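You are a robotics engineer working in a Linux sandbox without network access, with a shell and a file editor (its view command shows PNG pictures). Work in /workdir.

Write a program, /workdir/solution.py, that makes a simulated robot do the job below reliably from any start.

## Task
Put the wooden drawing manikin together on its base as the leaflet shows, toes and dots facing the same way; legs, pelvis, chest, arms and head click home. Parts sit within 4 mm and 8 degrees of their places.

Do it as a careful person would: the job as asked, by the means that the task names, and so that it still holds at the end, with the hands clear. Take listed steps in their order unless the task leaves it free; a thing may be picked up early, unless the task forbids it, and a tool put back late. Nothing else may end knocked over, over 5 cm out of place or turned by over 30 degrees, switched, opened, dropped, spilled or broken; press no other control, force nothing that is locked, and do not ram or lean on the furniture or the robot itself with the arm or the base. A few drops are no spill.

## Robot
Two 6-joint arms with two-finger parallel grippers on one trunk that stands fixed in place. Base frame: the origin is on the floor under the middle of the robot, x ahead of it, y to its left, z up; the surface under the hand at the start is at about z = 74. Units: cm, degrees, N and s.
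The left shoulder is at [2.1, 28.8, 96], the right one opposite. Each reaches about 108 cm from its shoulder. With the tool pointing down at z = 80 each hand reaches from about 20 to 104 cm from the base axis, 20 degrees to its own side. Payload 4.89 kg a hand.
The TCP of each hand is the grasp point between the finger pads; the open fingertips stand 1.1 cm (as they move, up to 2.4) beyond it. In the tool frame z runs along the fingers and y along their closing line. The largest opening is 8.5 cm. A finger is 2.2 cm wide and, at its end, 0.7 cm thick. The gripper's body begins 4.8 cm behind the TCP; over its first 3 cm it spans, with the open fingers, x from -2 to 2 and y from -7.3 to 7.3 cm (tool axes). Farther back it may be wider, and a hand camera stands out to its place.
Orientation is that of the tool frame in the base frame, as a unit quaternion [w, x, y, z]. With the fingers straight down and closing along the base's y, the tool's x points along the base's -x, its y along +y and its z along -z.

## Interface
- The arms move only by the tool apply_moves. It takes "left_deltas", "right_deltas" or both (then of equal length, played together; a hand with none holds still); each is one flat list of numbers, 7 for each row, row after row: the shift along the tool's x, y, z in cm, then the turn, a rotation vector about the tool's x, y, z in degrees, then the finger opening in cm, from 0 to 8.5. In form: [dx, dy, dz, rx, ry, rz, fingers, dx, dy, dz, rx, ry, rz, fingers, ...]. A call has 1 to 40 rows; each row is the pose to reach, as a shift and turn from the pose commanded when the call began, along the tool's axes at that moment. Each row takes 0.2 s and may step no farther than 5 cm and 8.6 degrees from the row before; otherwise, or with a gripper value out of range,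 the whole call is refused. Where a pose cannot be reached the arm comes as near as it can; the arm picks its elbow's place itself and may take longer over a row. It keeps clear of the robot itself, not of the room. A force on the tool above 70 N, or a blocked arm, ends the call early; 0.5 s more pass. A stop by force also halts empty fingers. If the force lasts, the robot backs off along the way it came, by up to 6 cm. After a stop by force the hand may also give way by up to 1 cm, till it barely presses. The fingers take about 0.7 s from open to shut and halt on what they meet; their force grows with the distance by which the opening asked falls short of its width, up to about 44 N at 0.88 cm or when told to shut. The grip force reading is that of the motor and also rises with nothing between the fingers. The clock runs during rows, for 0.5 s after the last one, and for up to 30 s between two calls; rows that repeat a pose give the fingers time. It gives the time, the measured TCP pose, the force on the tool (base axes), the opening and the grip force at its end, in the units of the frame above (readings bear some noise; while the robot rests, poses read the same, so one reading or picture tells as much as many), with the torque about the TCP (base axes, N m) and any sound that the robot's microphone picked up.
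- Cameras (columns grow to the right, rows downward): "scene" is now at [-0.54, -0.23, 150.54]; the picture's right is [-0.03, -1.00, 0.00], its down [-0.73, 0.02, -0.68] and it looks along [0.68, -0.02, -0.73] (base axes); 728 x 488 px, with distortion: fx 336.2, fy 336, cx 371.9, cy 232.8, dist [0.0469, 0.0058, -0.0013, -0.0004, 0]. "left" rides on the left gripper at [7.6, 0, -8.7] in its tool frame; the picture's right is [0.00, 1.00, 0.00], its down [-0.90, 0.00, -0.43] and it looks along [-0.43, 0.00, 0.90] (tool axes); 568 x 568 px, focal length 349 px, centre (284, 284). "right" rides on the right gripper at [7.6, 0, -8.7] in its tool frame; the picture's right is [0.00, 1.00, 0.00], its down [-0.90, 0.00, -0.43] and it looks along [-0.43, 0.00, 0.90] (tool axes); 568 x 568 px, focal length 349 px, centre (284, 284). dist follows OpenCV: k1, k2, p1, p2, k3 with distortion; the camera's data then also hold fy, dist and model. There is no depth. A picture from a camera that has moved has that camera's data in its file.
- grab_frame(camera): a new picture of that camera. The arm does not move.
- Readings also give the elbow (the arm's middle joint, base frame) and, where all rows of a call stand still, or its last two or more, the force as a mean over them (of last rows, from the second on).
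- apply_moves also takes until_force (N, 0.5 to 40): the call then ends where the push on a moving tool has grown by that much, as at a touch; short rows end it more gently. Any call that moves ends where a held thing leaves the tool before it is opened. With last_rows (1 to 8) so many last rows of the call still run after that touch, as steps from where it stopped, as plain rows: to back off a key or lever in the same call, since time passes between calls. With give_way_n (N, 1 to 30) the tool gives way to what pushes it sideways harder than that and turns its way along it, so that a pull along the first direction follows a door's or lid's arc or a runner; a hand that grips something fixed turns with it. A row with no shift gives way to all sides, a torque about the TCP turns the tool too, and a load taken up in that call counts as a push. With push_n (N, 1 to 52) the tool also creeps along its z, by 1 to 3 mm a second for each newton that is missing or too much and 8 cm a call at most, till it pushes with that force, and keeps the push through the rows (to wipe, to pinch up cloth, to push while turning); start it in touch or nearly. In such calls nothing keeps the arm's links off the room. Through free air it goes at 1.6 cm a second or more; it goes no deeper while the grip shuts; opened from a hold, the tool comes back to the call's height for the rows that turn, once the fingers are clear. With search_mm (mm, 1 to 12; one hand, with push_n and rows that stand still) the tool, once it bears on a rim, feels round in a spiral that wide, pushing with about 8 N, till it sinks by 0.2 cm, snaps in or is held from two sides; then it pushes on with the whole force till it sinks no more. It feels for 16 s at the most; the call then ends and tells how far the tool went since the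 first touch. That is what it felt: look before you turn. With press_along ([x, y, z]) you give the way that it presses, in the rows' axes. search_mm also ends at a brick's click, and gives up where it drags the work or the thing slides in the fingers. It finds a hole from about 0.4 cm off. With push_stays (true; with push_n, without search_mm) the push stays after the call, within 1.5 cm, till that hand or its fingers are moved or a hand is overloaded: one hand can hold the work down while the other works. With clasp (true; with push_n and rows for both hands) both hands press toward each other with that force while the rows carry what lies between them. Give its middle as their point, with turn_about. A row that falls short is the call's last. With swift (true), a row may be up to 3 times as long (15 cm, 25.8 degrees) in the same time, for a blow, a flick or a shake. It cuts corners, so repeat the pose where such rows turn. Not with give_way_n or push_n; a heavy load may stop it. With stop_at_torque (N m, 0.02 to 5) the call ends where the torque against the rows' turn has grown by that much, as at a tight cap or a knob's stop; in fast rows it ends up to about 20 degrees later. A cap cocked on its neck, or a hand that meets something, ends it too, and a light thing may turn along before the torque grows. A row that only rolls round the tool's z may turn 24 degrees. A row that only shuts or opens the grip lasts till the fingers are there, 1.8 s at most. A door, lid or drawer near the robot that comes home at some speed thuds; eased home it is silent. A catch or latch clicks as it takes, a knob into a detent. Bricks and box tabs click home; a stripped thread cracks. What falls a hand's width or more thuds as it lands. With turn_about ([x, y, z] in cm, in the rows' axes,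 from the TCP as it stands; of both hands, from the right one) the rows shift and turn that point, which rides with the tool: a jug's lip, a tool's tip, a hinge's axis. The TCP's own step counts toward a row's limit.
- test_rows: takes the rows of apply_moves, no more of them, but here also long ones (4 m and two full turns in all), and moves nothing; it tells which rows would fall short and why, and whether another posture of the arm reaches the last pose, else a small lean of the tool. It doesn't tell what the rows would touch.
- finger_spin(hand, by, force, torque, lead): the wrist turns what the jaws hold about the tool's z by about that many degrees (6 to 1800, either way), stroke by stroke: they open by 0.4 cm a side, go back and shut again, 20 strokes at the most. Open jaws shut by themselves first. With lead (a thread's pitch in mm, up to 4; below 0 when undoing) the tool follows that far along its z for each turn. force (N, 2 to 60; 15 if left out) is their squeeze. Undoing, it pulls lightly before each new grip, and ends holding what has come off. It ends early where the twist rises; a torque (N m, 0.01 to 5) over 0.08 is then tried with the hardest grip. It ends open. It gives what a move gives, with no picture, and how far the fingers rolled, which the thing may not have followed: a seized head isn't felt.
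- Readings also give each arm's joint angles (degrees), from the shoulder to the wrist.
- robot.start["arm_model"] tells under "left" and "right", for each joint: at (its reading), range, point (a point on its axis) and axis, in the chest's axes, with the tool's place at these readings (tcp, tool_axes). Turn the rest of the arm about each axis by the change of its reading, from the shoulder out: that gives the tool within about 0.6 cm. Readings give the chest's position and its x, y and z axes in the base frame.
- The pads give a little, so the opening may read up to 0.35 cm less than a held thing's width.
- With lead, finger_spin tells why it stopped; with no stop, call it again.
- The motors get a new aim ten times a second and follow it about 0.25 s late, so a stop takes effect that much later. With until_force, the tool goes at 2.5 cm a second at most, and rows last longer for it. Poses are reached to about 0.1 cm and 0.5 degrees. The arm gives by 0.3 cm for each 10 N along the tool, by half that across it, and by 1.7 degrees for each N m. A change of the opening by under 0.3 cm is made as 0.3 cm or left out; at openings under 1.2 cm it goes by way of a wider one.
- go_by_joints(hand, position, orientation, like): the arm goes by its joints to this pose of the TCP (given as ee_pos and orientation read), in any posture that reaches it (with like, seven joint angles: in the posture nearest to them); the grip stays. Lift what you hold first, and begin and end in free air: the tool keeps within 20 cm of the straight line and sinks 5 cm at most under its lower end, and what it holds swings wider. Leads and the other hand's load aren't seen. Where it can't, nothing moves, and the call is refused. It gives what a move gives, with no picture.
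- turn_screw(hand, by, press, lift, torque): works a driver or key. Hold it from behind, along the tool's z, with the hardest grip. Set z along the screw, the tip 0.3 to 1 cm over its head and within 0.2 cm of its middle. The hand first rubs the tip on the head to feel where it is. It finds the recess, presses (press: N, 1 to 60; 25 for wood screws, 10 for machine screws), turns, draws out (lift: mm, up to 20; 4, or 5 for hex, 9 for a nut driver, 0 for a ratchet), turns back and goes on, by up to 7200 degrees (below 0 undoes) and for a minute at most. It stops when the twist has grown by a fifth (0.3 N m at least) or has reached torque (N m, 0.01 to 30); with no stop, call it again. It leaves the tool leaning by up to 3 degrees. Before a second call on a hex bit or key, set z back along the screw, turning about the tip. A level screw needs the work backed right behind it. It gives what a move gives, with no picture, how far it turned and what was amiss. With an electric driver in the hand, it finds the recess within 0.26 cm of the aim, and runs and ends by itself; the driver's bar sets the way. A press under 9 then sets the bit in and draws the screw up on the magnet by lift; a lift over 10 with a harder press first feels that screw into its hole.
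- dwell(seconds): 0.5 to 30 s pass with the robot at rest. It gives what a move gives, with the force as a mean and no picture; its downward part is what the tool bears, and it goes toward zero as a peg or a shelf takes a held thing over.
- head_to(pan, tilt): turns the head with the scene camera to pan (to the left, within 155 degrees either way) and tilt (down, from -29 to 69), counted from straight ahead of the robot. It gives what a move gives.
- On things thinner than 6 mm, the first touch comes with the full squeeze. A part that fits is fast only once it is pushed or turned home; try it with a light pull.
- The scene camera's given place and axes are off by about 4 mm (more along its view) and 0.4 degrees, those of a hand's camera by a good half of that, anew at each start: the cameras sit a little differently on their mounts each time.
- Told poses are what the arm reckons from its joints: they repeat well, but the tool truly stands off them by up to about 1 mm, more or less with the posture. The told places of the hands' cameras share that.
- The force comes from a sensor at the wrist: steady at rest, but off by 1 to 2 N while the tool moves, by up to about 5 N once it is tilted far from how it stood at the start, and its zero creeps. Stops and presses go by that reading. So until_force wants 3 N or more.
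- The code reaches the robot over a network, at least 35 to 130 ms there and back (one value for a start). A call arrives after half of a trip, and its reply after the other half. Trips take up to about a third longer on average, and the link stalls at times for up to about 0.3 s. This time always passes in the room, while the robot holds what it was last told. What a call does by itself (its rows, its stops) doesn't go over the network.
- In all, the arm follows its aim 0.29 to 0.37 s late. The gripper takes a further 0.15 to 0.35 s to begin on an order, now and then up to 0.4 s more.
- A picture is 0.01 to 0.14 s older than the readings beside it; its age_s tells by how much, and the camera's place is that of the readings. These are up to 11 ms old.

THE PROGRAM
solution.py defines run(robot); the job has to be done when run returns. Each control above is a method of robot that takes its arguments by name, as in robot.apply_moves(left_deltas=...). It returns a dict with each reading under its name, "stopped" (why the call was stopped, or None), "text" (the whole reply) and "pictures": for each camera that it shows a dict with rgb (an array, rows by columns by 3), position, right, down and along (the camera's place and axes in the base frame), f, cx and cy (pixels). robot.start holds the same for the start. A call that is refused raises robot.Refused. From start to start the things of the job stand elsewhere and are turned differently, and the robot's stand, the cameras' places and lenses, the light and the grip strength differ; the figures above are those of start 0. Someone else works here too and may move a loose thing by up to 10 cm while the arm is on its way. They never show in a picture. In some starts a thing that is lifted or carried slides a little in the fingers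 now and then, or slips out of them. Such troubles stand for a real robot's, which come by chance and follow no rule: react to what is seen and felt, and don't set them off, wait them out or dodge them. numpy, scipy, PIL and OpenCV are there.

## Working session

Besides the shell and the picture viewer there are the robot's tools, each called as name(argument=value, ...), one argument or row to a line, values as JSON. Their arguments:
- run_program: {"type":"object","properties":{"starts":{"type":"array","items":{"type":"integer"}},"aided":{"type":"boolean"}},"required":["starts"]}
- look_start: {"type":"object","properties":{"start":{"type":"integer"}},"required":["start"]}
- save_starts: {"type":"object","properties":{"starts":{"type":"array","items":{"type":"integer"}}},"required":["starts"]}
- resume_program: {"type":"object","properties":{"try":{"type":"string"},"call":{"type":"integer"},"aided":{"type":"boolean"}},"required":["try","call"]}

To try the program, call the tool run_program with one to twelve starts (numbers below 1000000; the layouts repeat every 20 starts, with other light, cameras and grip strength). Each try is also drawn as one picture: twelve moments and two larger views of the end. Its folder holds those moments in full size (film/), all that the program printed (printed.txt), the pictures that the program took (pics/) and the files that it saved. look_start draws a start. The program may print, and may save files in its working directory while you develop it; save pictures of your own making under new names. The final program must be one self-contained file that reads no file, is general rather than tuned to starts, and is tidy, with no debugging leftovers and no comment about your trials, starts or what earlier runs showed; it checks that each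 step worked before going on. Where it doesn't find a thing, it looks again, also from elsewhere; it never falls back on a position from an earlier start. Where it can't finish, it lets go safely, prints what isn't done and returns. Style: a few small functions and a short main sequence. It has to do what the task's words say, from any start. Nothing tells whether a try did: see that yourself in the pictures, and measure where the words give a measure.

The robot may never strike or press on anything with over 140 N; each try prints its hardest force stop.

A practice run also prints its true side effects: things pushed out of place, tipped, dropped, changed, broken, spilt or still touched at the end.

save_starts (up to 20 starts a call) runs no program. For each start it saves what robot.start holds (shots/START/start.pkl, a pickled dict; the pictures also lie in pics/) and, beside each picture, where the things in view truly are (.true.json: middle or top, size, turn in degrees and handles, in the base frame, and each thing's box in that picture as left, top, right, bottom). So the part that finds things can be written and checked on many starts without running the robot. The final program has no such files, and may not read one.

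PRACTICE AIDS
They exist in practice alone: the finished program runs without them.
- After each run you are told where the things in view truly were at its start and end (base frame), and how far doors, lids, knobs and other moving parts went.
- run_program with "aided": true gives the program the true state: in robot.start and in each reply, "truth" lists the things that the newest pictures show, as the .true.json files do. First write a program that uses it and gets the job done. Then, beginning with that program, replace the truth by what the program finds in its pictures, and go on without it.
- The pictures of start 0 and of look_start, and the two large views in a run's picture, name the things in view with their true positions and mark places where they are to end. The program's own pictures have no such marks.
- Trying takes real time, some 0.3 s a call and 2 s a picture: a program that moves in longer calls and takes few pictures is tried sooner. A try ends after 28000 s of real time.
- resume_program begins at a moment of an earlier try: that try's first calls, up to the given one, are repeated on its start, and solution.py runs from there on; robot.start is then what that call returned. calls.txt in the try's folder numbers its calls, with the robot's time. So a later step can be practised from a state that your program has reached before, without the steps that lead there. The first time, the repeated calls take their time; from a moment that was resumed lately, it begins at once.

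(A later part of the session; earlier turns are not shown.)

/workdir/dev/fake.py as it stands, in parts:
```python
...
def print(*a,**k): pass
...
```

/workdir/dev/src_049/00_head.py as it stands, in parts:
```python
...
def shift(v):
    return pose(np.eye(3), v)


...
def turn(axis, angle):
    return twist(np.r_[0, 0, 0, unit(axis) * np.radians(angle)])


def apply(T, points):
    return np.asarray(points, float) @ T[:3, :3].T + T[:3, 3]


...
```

run_program(
  starts=[10,11,12,13,14,15,16,17,18,19],
  aided=false,
)

```text
start 10: the program ran to its end; ended at 1107 s after 517 calls; force stops 0; side effects: none; picture: runs/050_start10/film.png
truly, at the start (base frame, cm): manikin base middle [75.0, -4.3, 74.9], turned -94.0 degrees; waist ball middle [60.9, 9.7, 74.9], turned 43.0 degrees; straight leg middle [65.6, -25.5, 75.1], turned -78.0 degrees; bent leg middle [64.3, 25.9, 75.1], turned -113.0 degrees; pelvis block middle [62.2, -3.6, 75.1], turned 89.0 degrees; chest block middle [81.7, 10.5, 75.7], turned -65.0 degrees; straight arm middle [79.7, 30.0, 74.7], turned -70.0 degrees; bent arm middle [78.3, -34.1, 74.6], turned -79.0 degrees; manikin head middle [83.7, -19.0, 75.4], turned -174.0 degrees
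truly, at the end (base frame, cm): manikin base middle [75.0, -0.1, 74.9], turned -22.0 degrees; waist ball middle [75.4, 0.9, 93.7], turned -6.0 degrees; straight leg middle [76.3, -0.7, 83.0], turned -22.0 degrees; bent leg middle [73.1, -0.9, 83.0], turned -21.0 degrees; pelvis block middle [75.3, 0.8, 92.9], turned -22.0 degrees; chest block middle [75.3, 0.8, 98.4], turned -22.0 degrees; straight arm middle [72.0, 2.1, 93.9], turned -21.0 degrees; bent arm middle [81.1, -1.5, 102.4], turned -22.0 degrees; manikin head middle [75.4, 0.8, 103.2], turned -129.0 degrees; crayon box middle [68.0, 63.5, 74.8], turned 7.0 degrees; red mailer right inner wall middle [68.7, 72.6, 74.1], turned to 0.0 degrees (shut 90.0, open 0.0); nib box middle [79.0, 63.0, 74.8], turned -100.0 degrees; red mailer right front ear middle [61.1, 79.3, 74.1], turned to -0.0 degrees (shut 90.0, open 0.0); red mailer right wall top middle [68.7, 75.5, 74.1], turned to -0.0 degrees (shut 90.0, open 0.0)
truly, parts that move: red mailer right inner wall turns from 90 (shut) to 0 (open) degrees: 0 at the start, 0 to 0 on the way, 0 at the end; red mailer right front ear turns from 90 (shut) to 0 (open) degrees: -0 at the start, -0 to -0 on the way, -0 at the end; red mailer right wall top turns from 90 (shut) to 0 (open) degrees: -0 at the start, -0 to -0 on the way, -0 at the end
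Trouble: the waist ball is no longer in the fingers
Trouble: the waist ball has shifted in the fingers
The manikin is together.

start 11: the program ran to its end; ended at 916 s after 441 calls; force stops 0; side effects: none; picture: runs/050_start11/film.png
truly, at the start (base frame, cm): manikin base middle [85.5, -3.8, 74.9], turned -165.0 degrees; waist ball middle [69.3, -1.1, 74.9], turned -18.0 degrees; straight leg middle [71.7, -24.3, 75.1], turned -100.0 degrees; bent leg middle [68.6, 30.4, 75.1], turned -98.0 degrees; pelvis block middle [99.7, -21.2, 75.1], turned -76.0 degrees; chest block middle [82.5, 11.3, 75.7], turned 97.0 degrees; straight arm middle [84.9, 22.6, 74.7], turned -47.0 degrees; bent arm middle [85.1, -28.3, 74.6], turned -79.0 degrees; manikin head middle [74.2, 13.2, 75.4], turned 137.0 degrees
truly, at the end (base frame, cm): manikin base middle [77.0, -0.1, 74.9], turned -21.0 degrees; waist ball middle [77.3, 0.9, 93.7], turned -36.0 degrees; straight leg middle [78.3, -0.6, 83.0], turned -20.0 degrees; bent leg middle [75.2, -0.9, 83.0], turned -20.0 degrees; pelvis block middle [77.4, 0.9, 92.9], turned -18.0 degrees; chest block middle [77.4, 0.9, 98.4], turned -20.0 degrees; straight arm middle [74.0, 2.1, 93.9], turned -21.0 degrees; bent arm middle [83.2, -1.3, 102.4], turned -20.0 degrees; manikin head middle [77.4, 0.9, 103.1], turned 54.0 degrees; crayon box middle [73.0, 68.5, 74.8], turned 7.0 degrees
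truly, parts that move: red mailer right inner wall turns from 90 (shut) to 0 (open) degrees: 0 at the start, 0 to 0 on the way, 0 at the end
The manikin is together.

start 12: the program ran to its end; ended at 910 s after 441 calls; force stops 0; side effects: none; picture: runs/050_start12/film.png
truly, at the start (base frame, cm): manikin base middle [71.4, -9.7, 74.9], turned 82.0 degrees; waist ball middle [86.6, -12.1, 74.9], turned -146.0 degrees; straight leg middle [66.6, -31.0, 75.1], turned -88.0 degrees; bent leg middle [60.8, 17.6, 75.1], turned -87.0 degrees; pelvis block middle [81.9, 12.4, 75.1], turned -117.0 degrees; chest block middle [73.2, 7.4, 75.7], turned -20.0 degrees; straight arm middle [73.2, 23.4, 74.7], turned -52.0 degrees; bent arm middle [85.6, -24.9, 74.6], turned -53.0 degrees; manikin head middle [57.3, -15.6, 75.4], turned 125.0 degrees
truly, at the end (base frame, cm): manikin base middle [79.1, -3.0, 74.9], turned -20.0 degrees; waist ball middle [79.4, -2.1, 93.7], turned -92.0 degrees; straight leg middle [80.4, -3.5, 83.0], turned -21.0 degrees; bent leg middle [77.3, -3.8, 83.0], turned -19.0 degrees; pelvis block middle [79.4, -2.0, 92.9], turned -19.0 degrees; chest block middle [79.4, -2.0, 98.4], turned -20.0 degrees; straight arm middle [76.1, -0.8, 93.9], turned -22.0 degrees; bent arm middle [85.2, -4.2, 102.4], turned -20.0 degrees; manikin head middle [79.5, -2.0, 103.1], turned -126.0 degrees; crayon box middle [68.0, 63.5, 74.8], turned 7.0 degrees; red mailer right inner wall middle [68.7, 72.6, 74.1], turned to 0.0 degrees (shut 90.0, open 0.0); nib box middle [79.0, 63.0, 74.8], turned -100.0 degrees; red mailer right wall top middle [68.7, 75.5, 74.1], turned to -0.0 degrees (shut 90.0, open 0.0)
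truly, parts that move: red mailer right inner wall turns from 90 (shut) to 0 (open) degrees: 0 at the start, 0 to 0 on the way, 0 at the end; red mailer right wall top turns from 90 (shut) to 0 (open) degrees: -0 at the start, -0 to -0 on the way, -0 at the end; red mailer right front ear turns from 90 (shut) to 0 (open) degrees: -0 at the start, -0 to -0 on the way, -0 at the end
Trouble: the bent leg is not where it was
The manikin is together.

start 13: the program ran to its end; ended at 803 s after 394 calls; force stops 0; side effects: none; picture: runs/050_start13/film.png
truly, at the start (base frame, cm): manikin base middle [71.6, -3.6, 74.9], turned 85.0 degrees; waist ball middle [75.8, -17.6, 74.9], turned 126.0 degrees; straight leg middle [61.0, -31.6, 75.1], turned -89.0 degrees; bent leg middle [67.1, 21.0, 75.1], turned -93.0 degrees; pelvis block middle [82.0, -25.0, 75.1], turned 87.0 degrees; chest block middle [56.8, 1.2, 75.7], turned 104.0 degrees; straight arm middle [83.6, 15.2, 74.7], turned -81.0 degrees; bent arm middle [85.4, -35.5, 74.6], turned -53.0 degrees; manikin head middle [92.7, -5.6, 75.4], turned 11.0 degrees
truly, at the end (base frame, cm): manikin base middle [73.1, 3.2, 74.9], turned -21.0 degrees; waist ball middle [73.5, 4.2, 93.7], turned 126.0 degrees; straight leg middle [74.4, 2.7, 83.0], turned -21.0 degrees; bent leg middle [71.3, 2.4, 83.0], turned -20.0 degrees; pelvis block middle [73.5, 4.2, 92.9], turned -21.0 degrees; chest block middle [73.5, 4.2, 98.4], turned -21.0 degrees; straight arm middle [70.2, 5.5, 93.9], turned -22.0 degrees; bent arm middle [79.2, 1.9, 102.4], turned -22.0 degrees; manikin head middle [73.5, 4.2, 103.1], turned -128.0 degrees; crayon box middle [68.0, 58.5, 74.8], turned 7.0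 degrees; red mailer right inner wall middle [68.7, 67.6, 74.1], turned to 0.0 degrees (shut 90.0, open 0.0); red mailer right front ear middle [61.1, 74.3, 74.1], turned to -0.0 degrees (shut 90.0, open 0.0); red mailer right wall top middle [68.7, 70.5, 74.1], turned to -0.0 degrees (shut 90.0, open 0.0); nib box middle [79.0, 58.0, 74.8], turned -100.0 degrees; red mailer right outer wall middle [68.7, 73.5, 74.1], turned to -0.0 degrees (shut 90.0, open 0.0)
truly, parts that move: red mailer right inner wall turns from 90 (shut) to 0 (open) degrees: 0 at the start, 0 to 0 on the way, 0 at the end; red mailer right front ear turns from 90 (shut) to 0 (open) degrees: -0 at the start, -0 to -0 on the way, -0 at the end; red mailer right wall top turns from 90 (shut) to 0 (open) degrees: -0 at the start, -0 to -0 on the way, -0 at the end; red mailer right outer wall turns from 90 (shut) to 0 (open) degrees: -0 at the start, -0 to -0 on the way, -0 at the end
The manikin is together.

start 14: the program ran to its end; ended at 939 s after 447 calls; force stops 0; side effects: none; picture: runs/050_start14/film.png
truly, at the start (base frame, cm): manikin base middle [68.4, -9.5, 74.9], turned 162.0 degrees; waist ball middle [80.5, -17.4, 74.9], turned -161.0 degrees; straight leg middle [63.9, -35.8, 75.1], turned -84.0 degrees; bent leg middle [76.5, 10.0, 75.1], turned -106.0 degrees; pelvis block middle [80.4, -6.7, 75.1], turned -92.0 degrees; chest block middle [78.9, 35.6, 75.7], turned 110.0 degrees; straight arm middle [66.6, 24.4, 74.7], turned -92.0 degrees; bent arm middle [87.2, -35.1, 74.6], turned -73.0 degrees; manikin head middle [62.8, -24.2, 75.4], turned -54.0 degrees
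truly, at the end (base frame, cm): manikin base middle [70.0, 8.2, 74.9], turned -23.0 degrees; waist ball middle [70.3, 9.1, 93.7], turned -104.0 degrees; straight leg middle [71.2, 7.6, 83.0], turned -23.0 degrees; bent leg middle [68.1, 7.4, 83.0], turned -22.0 degrees; pelvis block middle [70.3, 9.1, 92.9], turned -24.0 degrees; chest block middle [70.3, 9.1, 98.4], turned -23.0 degrees; straight arm middle [67.1, 10.6, 93.9], turned -25.0 degrees; bent arm middle [76.0, 6.6, 102.4], turned -24.0 degrees; manikin head middle [70.4, 9.1, 103.2], turned 53.0 degrees; crayon box middle [68.0, 58.5, 74.8], turned 7.0 degrees; red mailer right inner wall middle [68.7, 67.6, 74.1], turned to 0.0 degrees (shut 90.0, open 0.0); red mailer right front ear middle [61.0, 74.3, 74.1], turned to -0.0 degrees (shut 90.0, open 0.0); red mailer right wall top middle [68.7, 70.5, 74.1], turned to -0.0 degrees (shut 90.0, open 0.0); nib box middle [79.0, 58.0, 74.8], turned -100.0 degrees; red mailer right outer wall middle [68.7, 73.5, 74.1], turned to -0.0 degrees (shut 90.0, open 0.0)
truly, parts that move: red mailer right inner wall turns from 90 (shut) to 0 (open) degrees: 0 at the start, 0 to 0 on the way, 0 at the end; red mailer right front ear turns from 90 (shut) to 0 (open) degrees: -0 at the start, -0 to -0 on the way, -0 at the end; red mailer right wall top turns from 90 (shut) to 0 (open) degrees: -0 at the start, -0 to -0 on the way, -0 at the end; red mailer right outer wall turns from 90 (shut) to 0 (open) degrees: -0 at the start, -0 to -0 on the way, -0 at the end; red mailer right back ear turns from 90 (shut) to 0 (open) degrees: 0 at the start, 0 to 0 on the way, 0 at the end; red mailer right lid wing turns from 90 (shut) to 0 (open) degrees: 0 at the start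, 0 to 0 on the way, 0 at the end
The manikin is together.

start 15: the program ran to its end; ended at 951 s after 457 calls; force stops 0; side effects: none; picture: runs/050_start15/film.png
truly, at the start (base frame, cm): manikin base middle [66.1, -8.8, 74.9], turned 88.0 degrees; waist ball middle [72.2, 8.1, 74.9], turned -132.0 degrees; straight leg middle [66.4, -28.2, 75.1], turned -96.0 degrees; bent leg middle [65.8, 20.7, 75.1], turned -90.0 degrees; pelvis block middle [78.4, -17.2, 75.1], turned 161.0 degrees; chest block middle [82.4, -1.6, 75.7], turned -152.0 degrees; straight arm middle [78.2, 28.6, 74.7], turned -95.0 degrees; bent arm middle [87.4, -19.8, 74.6], turned -90.0 degrees; manikin head middle [96.1, -10.6, 75.4], turned 26.0 degrees
truly, at the end (base frame, cm): manikin base middle [70.2, -3.3, 74.9], turned -20.0 degrees; waist ball middle [70.6, -2.4, 93.7], turned -135.0 degrees; straight leg middle [71.5, -3.8, 83.0], turned -21.0 degrees; bent leg middle [68.3, -4.2, 83.0], turned -19.0 degrees; pelvis block middle [70.5, -2.4, 92.9], turned -20.0 degrees; chest block middle [70.5, -2.4, 98.4], turned -20.0 degrees; straight arm middle [67.2, -1.1, 93.9], turned -22.0 degrees; bent arm middle [76.3, -4.5, 102.4], turned -20.0 degrees; manikin head middle [70.5, -2.4, 103.1], turned -124.0 degrees; crayon box middle [68.0, 63.5, 74.8], turned 7.0 degrees; red mailer right inner wall middle [68.7, 72.6, 74.1], turned to 0.0 degrees (shut 90.0, open 0.0); nib box middle [79.0, 63.0, 74.8], turned -100.0 degrees; red mailer right front ear middle [61.1, 79.3, 74.1], turned to -0.0 degrees (shut 90.0, open 0.0); red mailer right wall top middle [68.7, 75.5, 74.1], turned to -0.0 degrees (shut 90.0, open 0.0)
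truly, parts that move: red mailer right inner wall turns from 90 (shut) to 0 (open) degrees: 0 at the start, 0 to 0 on the way, 0 at the end; red mailer right front ear turns from 90 (shut) to 0 (open) degrees: -0 at the start, -0 to -0 on the way, -0 at the end; red mailer right wall top turns from 90 (shut) to 0 (open) degrees: -0 at the start, -0 to -0 on the way, -0 at the end
The manikin is together.

start 16: the program ran to its end; ended at 886 s after 412 calls; force stops 0; side effects: none; picture: runs/050_start16/film.png
truly, at the start (base frame, cm): manikin base middle [82.2, 3.6, 74.9], turned 87.0 degrees; waist ball middle [80.9, 21.4, 74.9], turned -109.0 degrees; straight leg middle [64.9, -29.9, 75.1], turned -104.0 degrees; bent leg middle [63.4, 22.6, 75.1], turned -72.0 degrees; pelvis block middle [64.6, -4.2, 75.1], turned -176.0 degrees; chest block middle [64.5, 6.1, 75.7], turned -99.0 degrees; straight arm middle [80.0, 32.2, 74.7], turned -63.0 degrees; bent arm middle [81.5, -27.1, 74.6], turned -65.0 degrees; manikin head middle [65.8, -17.9, 75.4], turned -66.0 degrees; leaflet middle [104.8, 26.7, 87.3], turned -98.0 degrees; crayon box middle [68.0, 63.5, 74.8], turned 7.0 degrees
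truly, at the end (base frame, cm): manikin base middle [77.0, 2.7, 74.9], turned -21.0 degrees; waist ball middle [77.3, 3.7, 93.7], turned -118.0 degrees; straight leg middle [78.3, 2.2, 83.0], turned -21.0 degrees; bent leg middle [75.1, 1.9, 83.0], turned -20.0 degrees; pelvis block middle [77.3, 3.7, 92.9], turned -19.0 degrees; chest block middle [77.3, 3.7, 98.4], turned -21.0 degrees; straight arm middle [74.0, 5.0, 93.9], turned -23.0 degrees; bent arm middle [83.1, 1.5, 102.4], turned -21.0 degrees; manikin head middle [77.5, 3.7, 103.1], turned 55.0 degrees; crayon box middle [68.0, 63.5, 74.8], turned 7.0 degrees; red mailer right inner wall middle [68.7, 72.6, 74.1], turned to 0.0 degrees (shut 90.0, open 0.0); nib box middle [79.0, 63.0, 74.8], turned -100.0 degrees; red mailer right front ear middle [61.1, 79.3, 74.1], turned to -0.0 degrees (shut 90.0, open 0.0); red mailer right wall top middle [68.7, 75.5, 74.1], turned to -0.0 degrees (shut 90.0, open 0.0)
truly, parts that move: red mailer right inner wall turns from 90 (shut) to 0 (open) degrees: 0 at the start, 0 to 0 on the way, 0 at the end; red mailer right front ear turns from 90 (shut) to 0 (open) degrees: -0 at the start, -0 to -0 on the way, -0 at the end; red mailer right wall top turns from 90 (shut) to 0 (open) degrees: -0 at the start, -0 to -0 on the way, -0 at the end
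The manikin is together.

start 17: the program ran to its end; ended at 1051 s after 501 calls; force stops 0; side effects: none; picture: runs/050_start17/film.png
truly, at the start (base frame, cm): manikin base middle [80.7, -10.2, 74.9], turned 99.0 degrees; waist ball middle [97.9, -12.4, 74.9], turned -21.0 degrees; straight leg middle [63.8, -37.7, 75.1], turned -79.0 degrees; bent leg middle [69.2, 9.4, 75.1], turned -64.0 degrees; pelvis block middle [61.2, -12.4, 75.1], turned 80.0 degrees; chest block middle [86.2, 3.0, 75.7], turned 151.0 degrees; straight arm middle [86.5, 18.2, 74.7], turned -106.0 degrees; bent arm middle [77.6, -25.9, 74.6], turned -99.0 degrees; manikin head middle [64.3, -3.9, 75.4], turned 136.0 degrees
truly, at the end (base frame, cm): manikin base middle [74.9, 2.8, 74.9], turned -22.0 degrees; waist ball middle [75.2, 3.8, 93.7], turned -2.0 degrees; straight leg middle [76.2, 2.3, 83.0], turned -22.0 degrees; bent leg middle [73.0, 2.0, 83.0], turned -21.0 degrees; pelvis block middle [75.2, 3.8, 92.9], turned -21.0 degrees; chest block middle [75.2, 3.8, 98.4], turned -21.0 degrees; straight arm middle [71.9, 5.1, 93.9], turned -23.0 degrees; bent arm middle [81.0, 1.5, 102.4], turned -22.0 degrees; manikin head middle [75.2, 3.8, 103.2], turned -127.0 degrees; crayon box middle [68.0, 58.5, 74.8], turned 7.0 degrees; red mailer right inner wall middle [68.7, 67.6, 74.1], turned to 0.0 degrees (shut 90.0, open 0.0); red mailer right front ear middle [61.1, 74.3, 74.1], turned to -0.0 degrees (shut 90.0, open 0.0); red mailer right wall top middle [68.7, 70.5, 74.1], turned to -0.0 degrees (shut 90.0, open 0.0); nib box middle [79.0, 58.0, 74.8], turned -100.0 degrees; red mailer right outer wall middle [68.7, 73.5, 74.1], turned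 to -0.0 degrees (shut 90.0, open 0.0)
truly, parts that move: red mailer right inner wall turns from 90 (shut) to 0 (open) degrees: 0 at the start, 0 to 0 on the way, 0 at the end; red mailer right front ear turns from 90 (shut) to 0 (open) degrees: -0 at the start, -0 to -0 on the way, -0 at the end; red mailer right wall top turns from 90 (shut) to 0 (open) degrees: -0 at the start, -0 to -0 on the way, -0 at the end; red mailer right outer wall turns from 90 (shut) to 0 (open) degrees: -0 at the start, -0 to -0 on the way, -0 at the end
Trouble: the base is not where it was
The manikin is together.

start 18: the program ran to its end; ended at 929 s after 433 calls; force stops 0; side effects: none; picture: runs/050_start18/film.png
truly, at the start (base frame, cm): manikin base middle [91.8, 3.8, 74.9], turned 52.0 degrees; waist ball middle [78.0, -5.6, 74.9], turned 166.0 degrees; straight leg middle [74.9, -21.4, 75.1], turned -90.0 degrees; bent leg middle [75.6, 22.4, 75.1], turned -105.0 degrees; pelvis block middle [65.1, -12.4, 75.1], turned -105.0 degrees; chest block middle [73.6, 6.2, 75.7], turned -79.0 degrees; straight arm middle [89.8, 27.1, 74.7], turned -91.0 degrees; bent arm middle [95.8, -16.7, 74.6], turned -107.0 degrees; manikin head middle [85.5, -10.4, 75.4], turned 167.0 degrees
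truly, at the end (base frame, cm): manikin base middle [78.0, 6.6, 74.9], turned -23.0 degrees; waist ball middle [78.4, 7.5, 93.7], turned -128.0 degrees; straight leg middle [79.3, 6.0, 83.0], turned -23.0 degrees; bent leg middle [76.2, 5.8, 83.0], turned -22.0 degrees; pelvis block middle [78.4, 7.5, 92.9], turned -22.0 degrees; chest block middle [78.4, 7.5, 98.4], turned -23.0 degrees; straight arm middle [75.1, 9.0, 93.9], turned -24.0 degrees; bent arm middle [84.1, 5.1, 102.4], turned -23.0 degrees; manikin head middle [78.4, 7.6, 103.2], turned -129.0 degrees
The manikin is together.

start 19: the program ran to its end; ended at 888 s after 446 calls; force stops 0; side effects: none; picture: runs/050_start19/film.png
truly, at the start (base frame, cm): manikin base middle [79.1, 8.9, 74.9], turned 95.0 degrees; waist ball middle [90.6, 7.3, 74.9], turned 122.0 degrees; straight leg middle [71.1, -9.8, 75.1], turned -63.0 degrees; bent leg middle [67.6, 27.8, 75.1], turned -93.0 degrees; pelvis block middle [90.9, -3.9, 75.1], turned 163.0 degrees; chest block middle [84.8, 24.8, 75.7], turned -2.0 degrees; straight arm middle [89.2, 36.4, 74.7], turned -76.0 degrees; bent arm middle [73.8, -28.1, 74.6], turned -109.0 degrees; manikin head middle [91.8, -23.1, 75.4], turned 82.0 degrees
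truly, at the end (base frame, cm): manikin base middle [76.7, 2.8, 74.9], turned -24.0 degrees; waist ball middle [77.2, 3.7, 93.7], turned 116.0 degrees; straight leg middle [78.0, 2.2, 83.0], turned -24.0 degrees; bent leg middle [74.8, 2.1, 83.0], turned -23.0 degrees; pelvis block middle [77.1, 3.7, 92.9], turned -22.0 degrees; chest block middle [77.1, 3.7, 98.4], turned -24.0 degrees; straight arm middle [73.9, 5.2, 93.9], turned -26.0 degrees; bent arm middle [82.8, 1.2, 102.4], turned -24.0 degrees; manikin head middle [77.2, 3.7, 103.2], turned -130.0 degrees; crayon box middle [73.0, 68.5, 74.8], turned 7.0 degrees
truly, parts that move: red mailer right inner wall turns from 90 (shut) to 0 (open) degrees: 0 at the start, 0 to 0 on the way, 0 at the end
The manikin is together.
```

```bash
cd /workdir && ls runs/050_start10 runs/050_start10/film; head -5 runs/050_start10/calls.txt | cut -c1-250; for r in runs/050_start1*; do echo "$r snaps $(grep -ci snap $r/calls.txt) thud $(grep -ci thud $r/calls.txt) left $(grep -c 'left the tool' $r/calls.txt)"; done; grep -h -i "thud\|left the tool" runs/050_start1*/calls.txt | cut -c1-260
```

```text
runs/050_start10:
calls.txt
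film
film.png
pics
printed.txt
solution.py

runs/050_start10/film:
00_0s.png
01_51s.png
02_100s.png
03_128s.png
04_193s.png
05_243s.png
06_345s.png
07_437s.png
08_610s.png
09_762s.png
10_998s.png
11_1107s.png
1 2.4 s apply_moves
2 4.9 s apply_moves
3 5.0 s grab_frame
4 7.5 s apply_moves
5 7.6 s grab_frame
runs/050_start10 snaps 0 thud 0 left 0
runs/050_start11 snaps 0 thud 0 left 0
runs/050_start12 snaps 0 thud 0 left 0
runs/050_start13 snaps 0 thud 0 left 0
runs/050_start14 snaps 0 thud 0 left 0
runs/050_start15 snaps 0 thud 0 left 0
runs/050_start16 snaps 0 thud 0 left 0
runs/050_start17 snaps 0 thud 0 left 0
runs/050_start18 snaps 0 thud 0 left 0
runs/050_start19 snaps 0 thud 0 left 0
```

View /workdir/runs/050_start10/film.png

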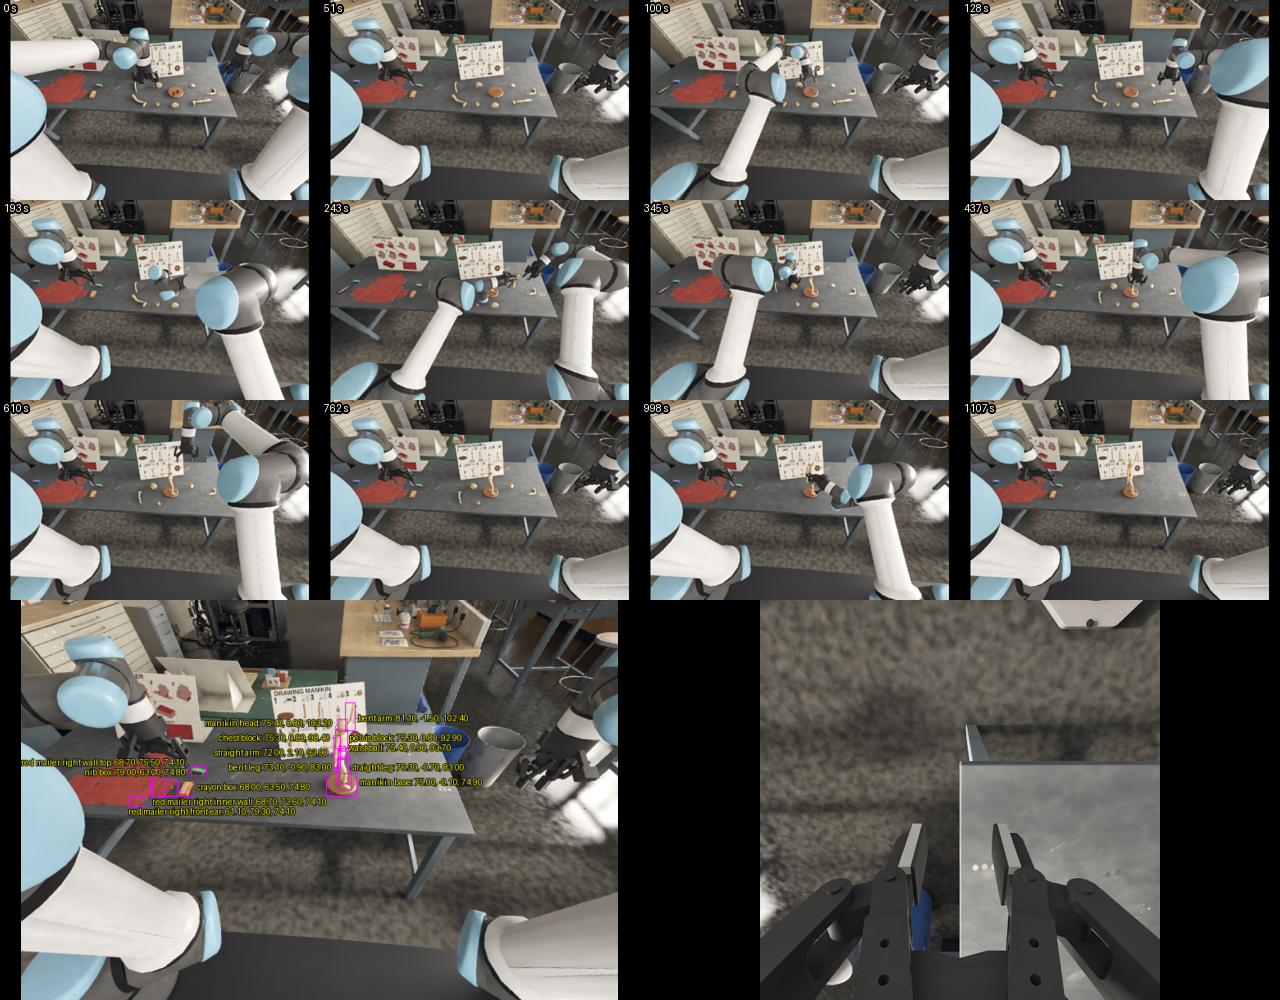

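```bash
cd /workdir && cat > /tmp/m.py <<'E'
import glob,cv2,numpy as np
tiles=[]
for r in sorted(glob.glob('runs/050_start1*')):
    fs=sorted(f for f in glob.glob(r+'/pics/*.png') if 'scene' not in f)[-2:]
    for f in fs:
        im=cv2.resize(cv2.imread(f),(380,380),interpolation=cv2.INTER_AREA); cv2.putText(im,r[-2:]+' '+f.split('/')[-1],(5,18),0,.6,(0,255,255),2); tiles.append(im)
cv2.imwrite('pics/end050.png',np.vstack([np.hstack(tiles[i:i+5]) for i in range(0,20,5)]))
fs=sorted(f for f in glob.glob('runs/050_start10/pics/*.png') if 'scene' not in f); print(len(fs), [f.split('/')[-1] for f in fs][-5:])
E
python3 /tmp/m.py; ls runs/050_start10/pics | wc -l; grep -n grab_frame runs/050_start10/calls.txt | awk '{printf "%d:%s ", NR,$2}'; cat runs/050_start10/printed.txt | cut -c1-200
```

```text
158 ['549_right.png', '552_left.png', '553_right.png', '564_left.png', '565_right.png']
318
1:5.0 2:7.6 3:9.4 4:12.1 5:17.7 6:20.3 7:22.2 8:24.8 9:61.1 10:78.5 11:88.8 12:92.2 13:95.9 14:100.1 15:111.3 16:114.8 17:118.5 18:122.7 19:129.8 20:133.1 21:146.1 22:155.2 23:166.4 24:166.5 25:166.6 26:171.8 27:171.9 28:187.9 29:188.0 30:200.9 31:204.1 32:214.3 33:223.6 34:236.7 35:243.6 36:262.2 37:277.7 38:277.7 39:277.8 40:281.9 41:282.0 42:303.9 43:303.9 44:317.7 45:321.0 46:330.9 47:339.8 48:357.7 49:360.9 50:370.1 51:379.3 52:397.9 53:401.3 54:413.7 55:422.8 56:438.5 57:441.8 58:451.5 59:460.4 60:477.9 61:481.1 62:495.7 63:504.8 64:519.4 65:519.5 66:519.6 67:522.8 68:522.9 69:524.4 70:524.5 71:541.8 72:541.9 73:557.3 74:560.6 75:574.6 76:592.2 77:595.0 78:596.8 79:599.4 80:607.6 81:610.2 82:612.1 83:614.8 84:629.2 85:632.5 86:641.5 87:651.6 88:669.6 89:672.2 90:674.1 91:676.7 92:682.4 93:685.0 94:686.8 95:689.5 96:704.7 97:707.9 98:717.2 99:727.6 100:751.5 101:754.7 102:768.8 103:778.2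 104:792.0 105:792.1 106:792.2 107:795.5 108:795.5 109:797.2 110:797.4 111:812.6 112:812.7 113:824.7 114:828.0 115:837.4 116:846.3 117:860.4 118:860.5 119:860.6 120:864.8 121:864.9 122:883.6 123:883.7 124:895.9 125:899.2 126:910.3 127:919.4 128:930.6 129:930.7 130:930.8 131:934.9 132:935.0 133:954.3 134:954.4 135:966.6 136:969.9 137:983.9 138:992.8 139:1002.2 140:1002.3 141:1002.4 142:1006.5 143:1006.6 144:1033.3 145:1033.4 146:1046.7 147:1049.9 148:1059.2 149:1068.2 150:1077.6 151:1077.7 152:1077.8 153:1081.2 154:1081.2 155:1098.4 156:1098.7 Trouble: the waist ball is no longer in the fingers
Trouble: the waist ball has shifted in the fingers
The manikin is together.
```

View /workdir/pics/end050.png

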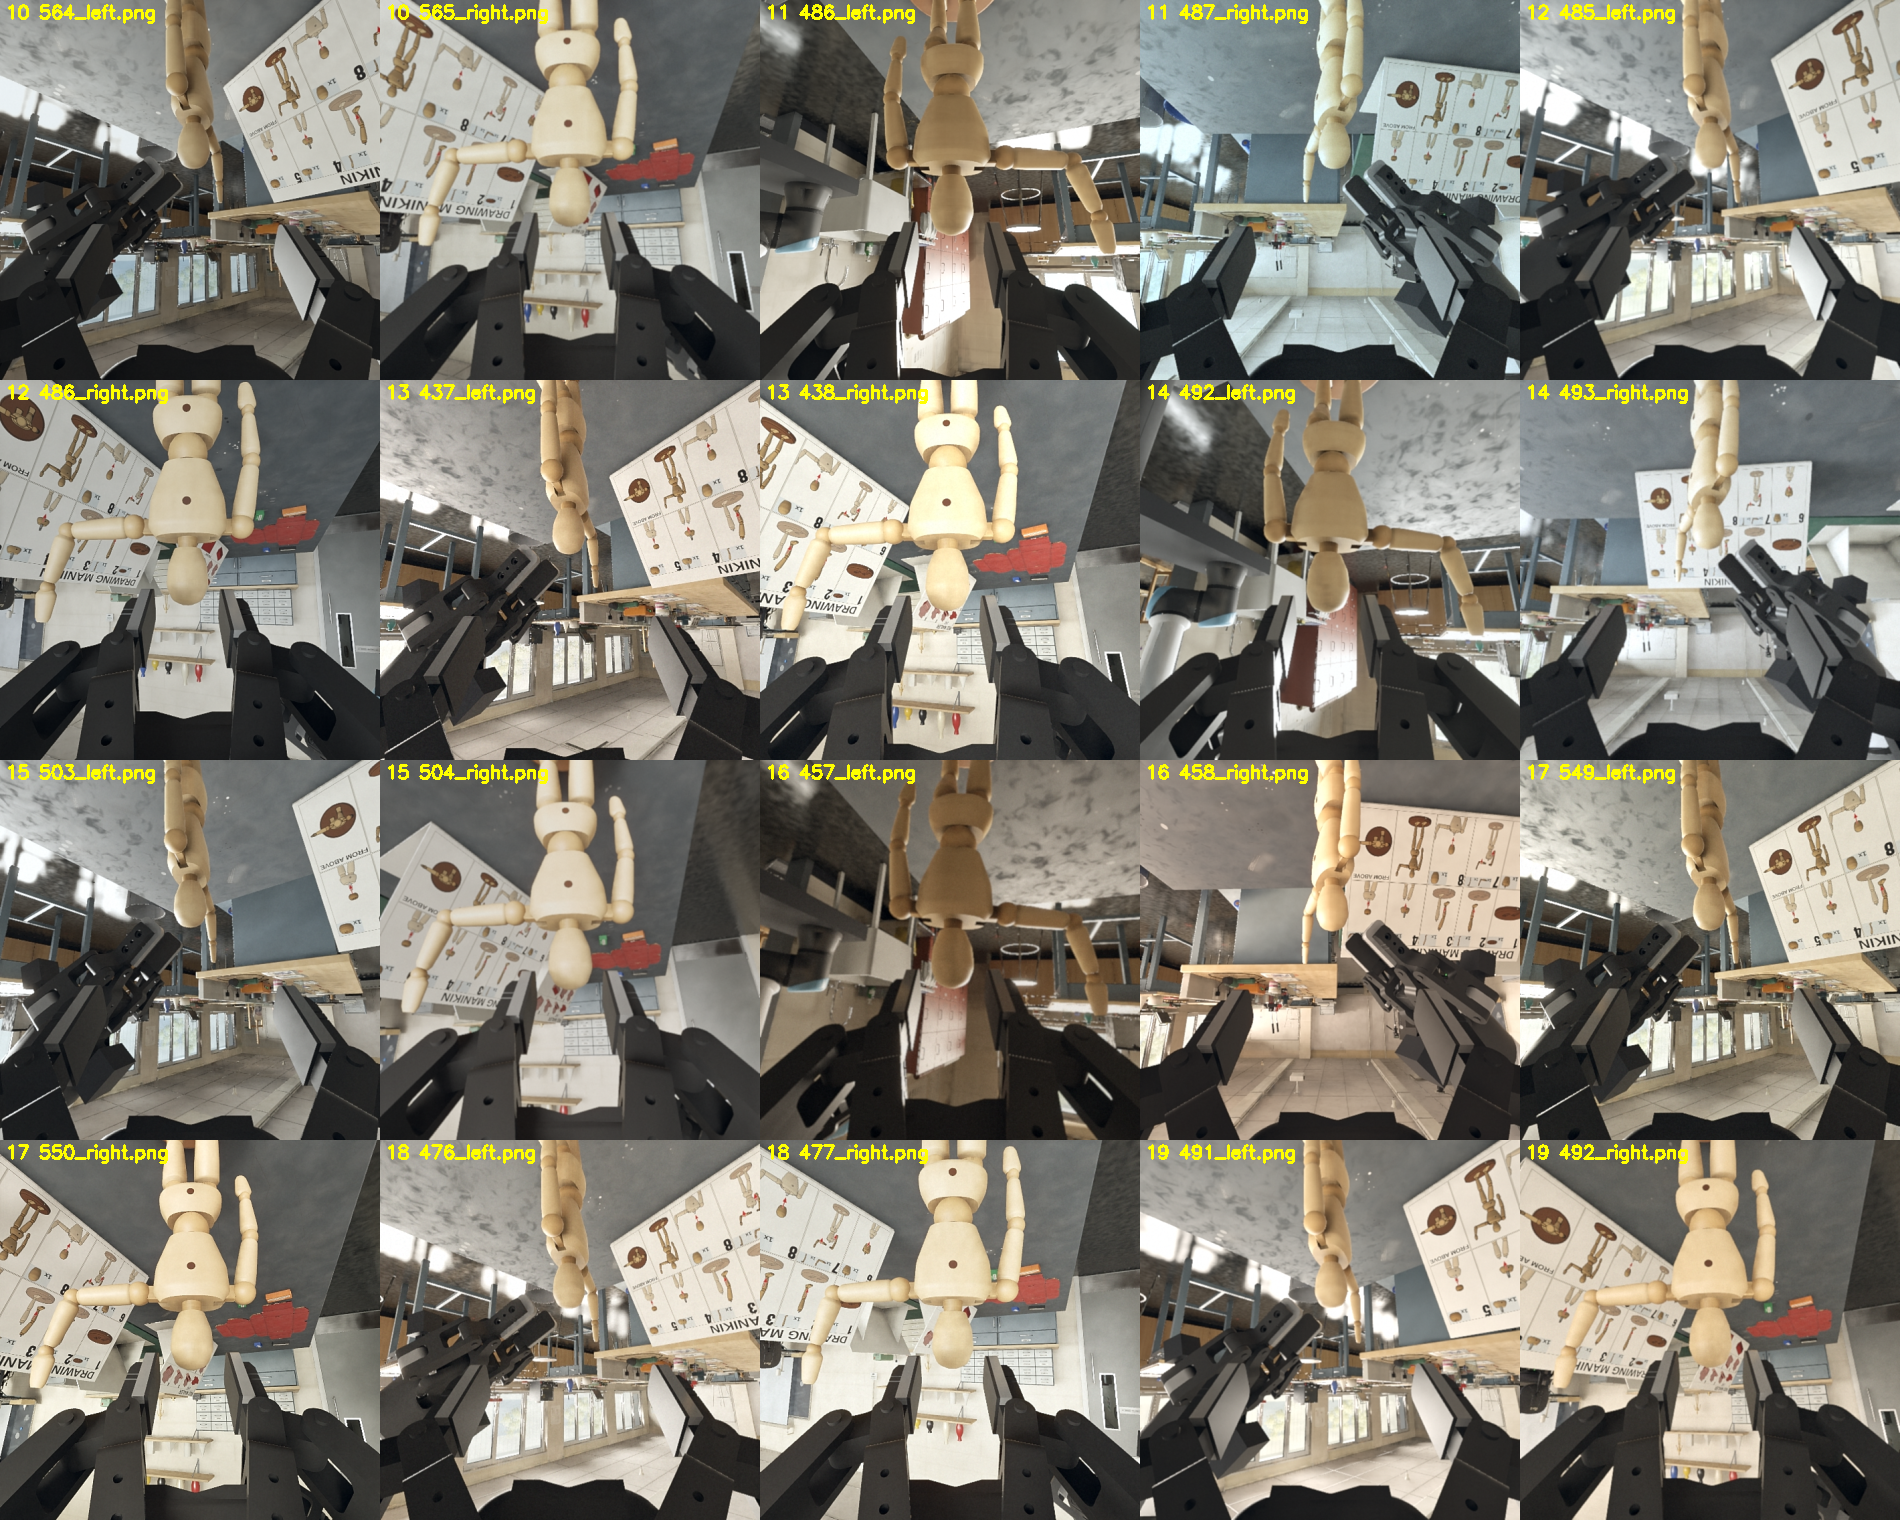

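```bash
cd /workdir && cat > /tmp/meas.py <<'E'
import numpy as np, sys
sys.path.insert(0,'/workdir'); import solution as S
# base, waist, straight leg, bent leg, pelvis, chest, straight arm, bent arm, head
D={10:[(75.0,-0.1,74.9,-22),(75.4,.9,93.7,0),(76.3,-.7,83,-22),(73.1,-.9,83,-21),(75.3,.8,92.9,-22),(75.3,.8,98.4,-22),(72,2.1,93.9,-21),(81.1,-1.5,102.4,-22),(75.4,.8,103.2,0)],
11:[(77,-.1,74.9,-21),(77.3,.9,93.7,0),(78.3,-.6,83,-20),(75.2,-.9,83,-20),(77.4,.9,92.9,-18),(77.4,.9,98.4,-20),(74,2.1,93.9,-21),(83.2,-1.3,102.4,-20),(77.4,.9,103.1,0)],
12:[(79.1,-3,74.9,-20),(79.4,-2.1,93.7,0),(80.4,-3.5,83,-21),(77.3,-3.8,83,-19),(79.4,-2,92.9,-19),(79.4,-2,98.4,-20),(76.1,-.8,93.9,-22),(85.2,-4.2,102.4,-20),(79.5,-2,103.1,0)],
13:[(73.1,3.2,74.9,-21),(73.5,4.2,93.7,0),(74.4,2.7,83,-21),(71.3,2.4,83,-20),(73.5,4.2,92.9,-21),(73.5,4.2,98.4,-21),(70.2,5.5,93.9,-22),(79.2,1.9,102.4,-22),(73.5,4.2,103.1,0)],
14:[(70,8.2,74.9,-23),(70.3,9.1,93.7,0),(71.2,7.6,83,-23),(68.1,7.4,83,-22),(70.3,9.1,92.9,-24),(70.3,9.1,98.4,-23),(67.1,10.6,93.9,-25),(76,6.6,102.4,-24),(70.4,9.1,103.2,0)],
15:[(70.2,-3.3,74.9,-20),(70.6,-2.4,93.7,0),(71.5,-3.8,83,-21),(68.3,-4.2,83,-19),(70.5,-2.4,92.9,-20),(70.5,-2.4,98.4,-20),(67.2,-1.1,93.9,-22),(76.3,-4.5,102.4,-20),(70.5,-2.4,103.1,0)],
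16:[(77,2.7,74.9,-21),(77.3,3.7,93.7,0),(78.3,2.2,83,-21),(75.1,1.9,83,-20),(77.3,3.7,92.9,-19),(77.3,3.7,98.4,-21),(74,5,93.9,-23),(83.1,1.5,102.4,-21),(77.5,3.7,103.1,0)],
17:[(74.9,2.8,74.9,-22),(75.2,3.8,93.7,0),(76.2,2.3,83,-22),(73,2,83,-21),(75.2,3.8,92.9,-21),(75.2,3.8,98.4,-21),(71.9,5.1,93.9,-23),(81,1.5,102.4,-22),(75.2,3.8,103.2,0)],
18:[(78,6.6,74.9,-23),(78.4,7.5,93.7,0),(79.3,6,83,-23),(76.2,5.8,83,-22),(78.4,7.5,92.9,-22),(78.4,7.5,98.4,-23),(75.1,9,93.9,-24),(84.1,5.1,102.4,-23),(78.4,7.6,103.2,0)],
19:[(76.7,2.8,74.9,-24),(77.2,3.7,93.7,0),(78,2.2,83,-24),(74.8,2.1,83,-23),(77.1,3.7,92.9,-22),(77.1,3.7,98.4,-24),(73.9,5.2,93.9,-26),(82.8,1.2,102.4,-24),(77.2,3.7,103.2,0)]}
P=[S.WAIST,S.STRAIGHT_LEG,S.BENT_LEG,S.PELVIS,S.CHEST,S.STRAIGHT_ARM,S.BENT_ARM,S.HEAD]
for k,(b,*ps) in D.items():
    B=S.shift([b[0],b[1],74])@S.turn(S.UP,b[3])
    d=[10*np.linalg.norm(S.apply(B@p.place,p.middle)-t[:3]) for p,t in zip(P,ps)]
    a=[t[3]-b[3] for p,t in zip(P,ps) if not p.is_round]
    print(k,'mm',np.round(d,1),'deg',a)
E
python3 /tmp/meas.py
cat > /tmp/m.py <<'E'
import glob,cv2,numpy as np
def pics(r): return sorted(f for f in glob.glob(f'runs/050_start{r}/pics/*.png') if 'scene' not in f)[2:]
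def times(r): return [l.split()[1] for l in open(f'runs/050_start{r}/calls.txt') if 'grab_frame' in l]
print(12,list(enumerate(times(12),1))[20:60]); print(17,list(enumerate(times(17),1))[:45])
tiles=[]
for i in (73,74,75,77,81,84,85,86,87,96,98,99):
    f=pics(10)[i-1]; im=cv2.resize(cv2.imread(f),(380,380),interpolation=cv2.INTER_AREA); cv2.putText(im,times(10)[i-1]+'s '+f.split('/')[-1],(5,18),0,.6,(0,255,255),2); tiles.append(im)
cv2.imwrite('pics/ev050.png',np.vstack([np.hstack(tiles[i:i+4]) for i in range(0,12,4)]))
E
python3 /tmp/m.py
```

```text
10 mm [0.9 0.8 0.9 0.9 0.9 1.5 0.8 1.2] deg [0, 1, 0, 0, 1, 0]
11 mm [1.  0.5 0.5 0.9 0.9 1.6 1.6 0.8] deg [1, 1, 3, 1, 0, 1]
12 mm [0.8 0.5 0.6 0.8 0.9 1.9 0.7 0.8] deg [-1, 1, 1, 0, -2, 0]
13 mm [0.9 0.5 0.5 0.9 0.9 2.5 0.7 0.8] deg [0, 1, 0, 0, -1, -1]
14 mm [1.1 1.1 1.  1.  1.  1.8 1.2 1.2] deg [0, 1, -1, 0, -2, -1]
15 mm [0.9 0.5 1.3 0.7 0.7 1.9 0.7 0.6] deg [-1, 1, 0, 0, -2, 0]
16 mm [1.  0.5 1.  1.  1.  1.6 1.2 1.6] deg [0, 1, 2, 0, -2, 0]
17 mm [1.2 0.6 0.9 1.1 1.1 1.2 1.3 1.6] deg [0, 1, 1, 1, -1, 0]
18 mm [0.5 0.6 1.  0.5 0.5 1.8 0.9 1.4] deg [0, 1, 1, 0, -1, 0]
19 mm [1.1 0.6 0.7 0.4 0.5 2.2 1.1 1.5] deg [0, 1, 2, 0, -2, 0]
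12 [(21, '143.6'), (22, '152.2'), (23, '162.5'), (24, '162.6'), (25, '162.7'), (26, '167.8'), (27, '167.8'), (28, '187.7'), (29, '187.8'), (30, '200.6'), (31, '203.7'), (32, '215.2'), (33, '224.5'), (34, '227.1'), (35, '228.8'), (36, '231.3'), (37, '239.7'), (38, '242.2'), (39, '243.9'), (40, '246.5'), (41, '267.8'), (42, '271.0'), (43, '281.8'), (44, '290.4'), (45, '301.1'), (46, '307.9'), (47, '326.1'), (48, '341.3'), (49, '341.4'), (50, '341.4'), (51, '346.3'), (52, '346.4'), (53, '369.1'), (54, '369.2'), (55, '382.8'), (56, '385.9'), (57, '399.9'), (58, '408.8'), (59, '422.9'), (60, '426.1')]
17 [(1, '5.1'), (2, '7.6'), (3, '9.3'), (4, '11.8'), (5, '17.2'), (6, '19.8'), (7, '21.5'), (8, '24.0'), (9, '52.9'), (10, '56.0'), (11, '73.0'), (12, '81.5'), (13, '97.4'), (14, '100.4'), (15, '111.6'), (16, '120.1'), (17, '139.5'), (18, '149.0'), (19, '151.5'), (20, '153.2'), (21, '155.8'), (22, '161.2'), (23, '163.7'), (24, '165.4'), (25, '167.9'), (26, '192.9'), (27, '196.0'), (28, '205.1'), (29, '213.8'), (30, '237.4'), (31, '261.6'), (32, '271.4'), (33, '274.8'), (34, '278.3'), (35, '282.4'), (36, '295.6'), (37, '298.9'), (38, '302.4'), (39, '306.6'), (40, '313.4'), (41, '316.6'), (42, '329.6'), (43, '338.2'), (44, '348.5'), (45, '348.6')]
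```

View /workdir/pics/ev050.png

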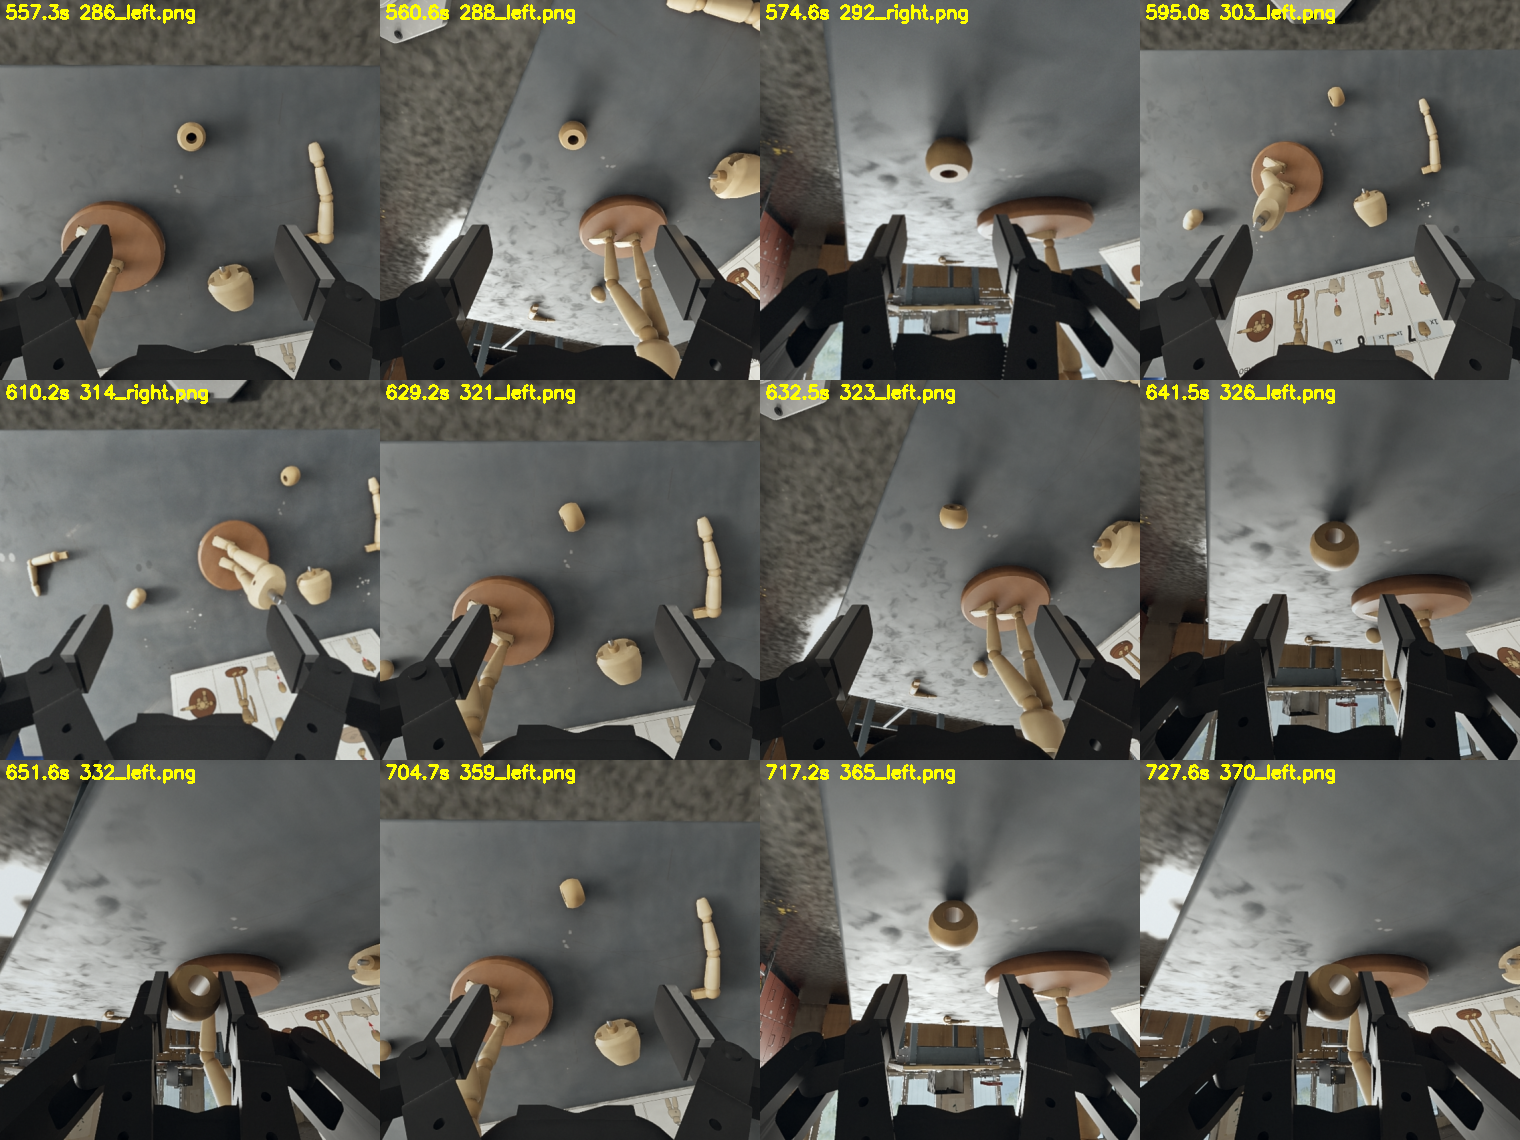

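```bash
cd /workdir && cat > /tmp/m.py <<'E'
import glob,cv2,numpy as np
def pics(r): return sorted(f for f in glob.glob(f'runs/050_start{r}/pics/*.png') if 'scene' not in f)[2:]
def times(r): return [l.split()[1] for l in open(f'runs/050_start{r}/calls.txt') if 'grab_frame' in l]
tiles=[]
for r,i in [(12,1),(12,30),(12,32),(12,33),(17,6),(17,16),(17,17),(17,23)]:
    f=pics(r)[i-1]; im=cv2.resize(cv2.imread(f),(380,380),interpolation=cv2.INTER_AREA); cv2.putText(im,f'{r}: '+times(r)[i-1]+'s '+f.split('/')[-1],(5,18),0,.6,(0,255,255),2); tiles.append(im)
cv2.imwrite('pics/ev050b.png',np.vstack([np.hstack(tiles[i:i+4]) for i in range(0,8,4)]))
E
python3 /tmp/m.py; cmp solution.py runs/050_start19/solution.py && echo "solution.py is the file that was tried"
```

```text
solution.py is the file that was tried
```

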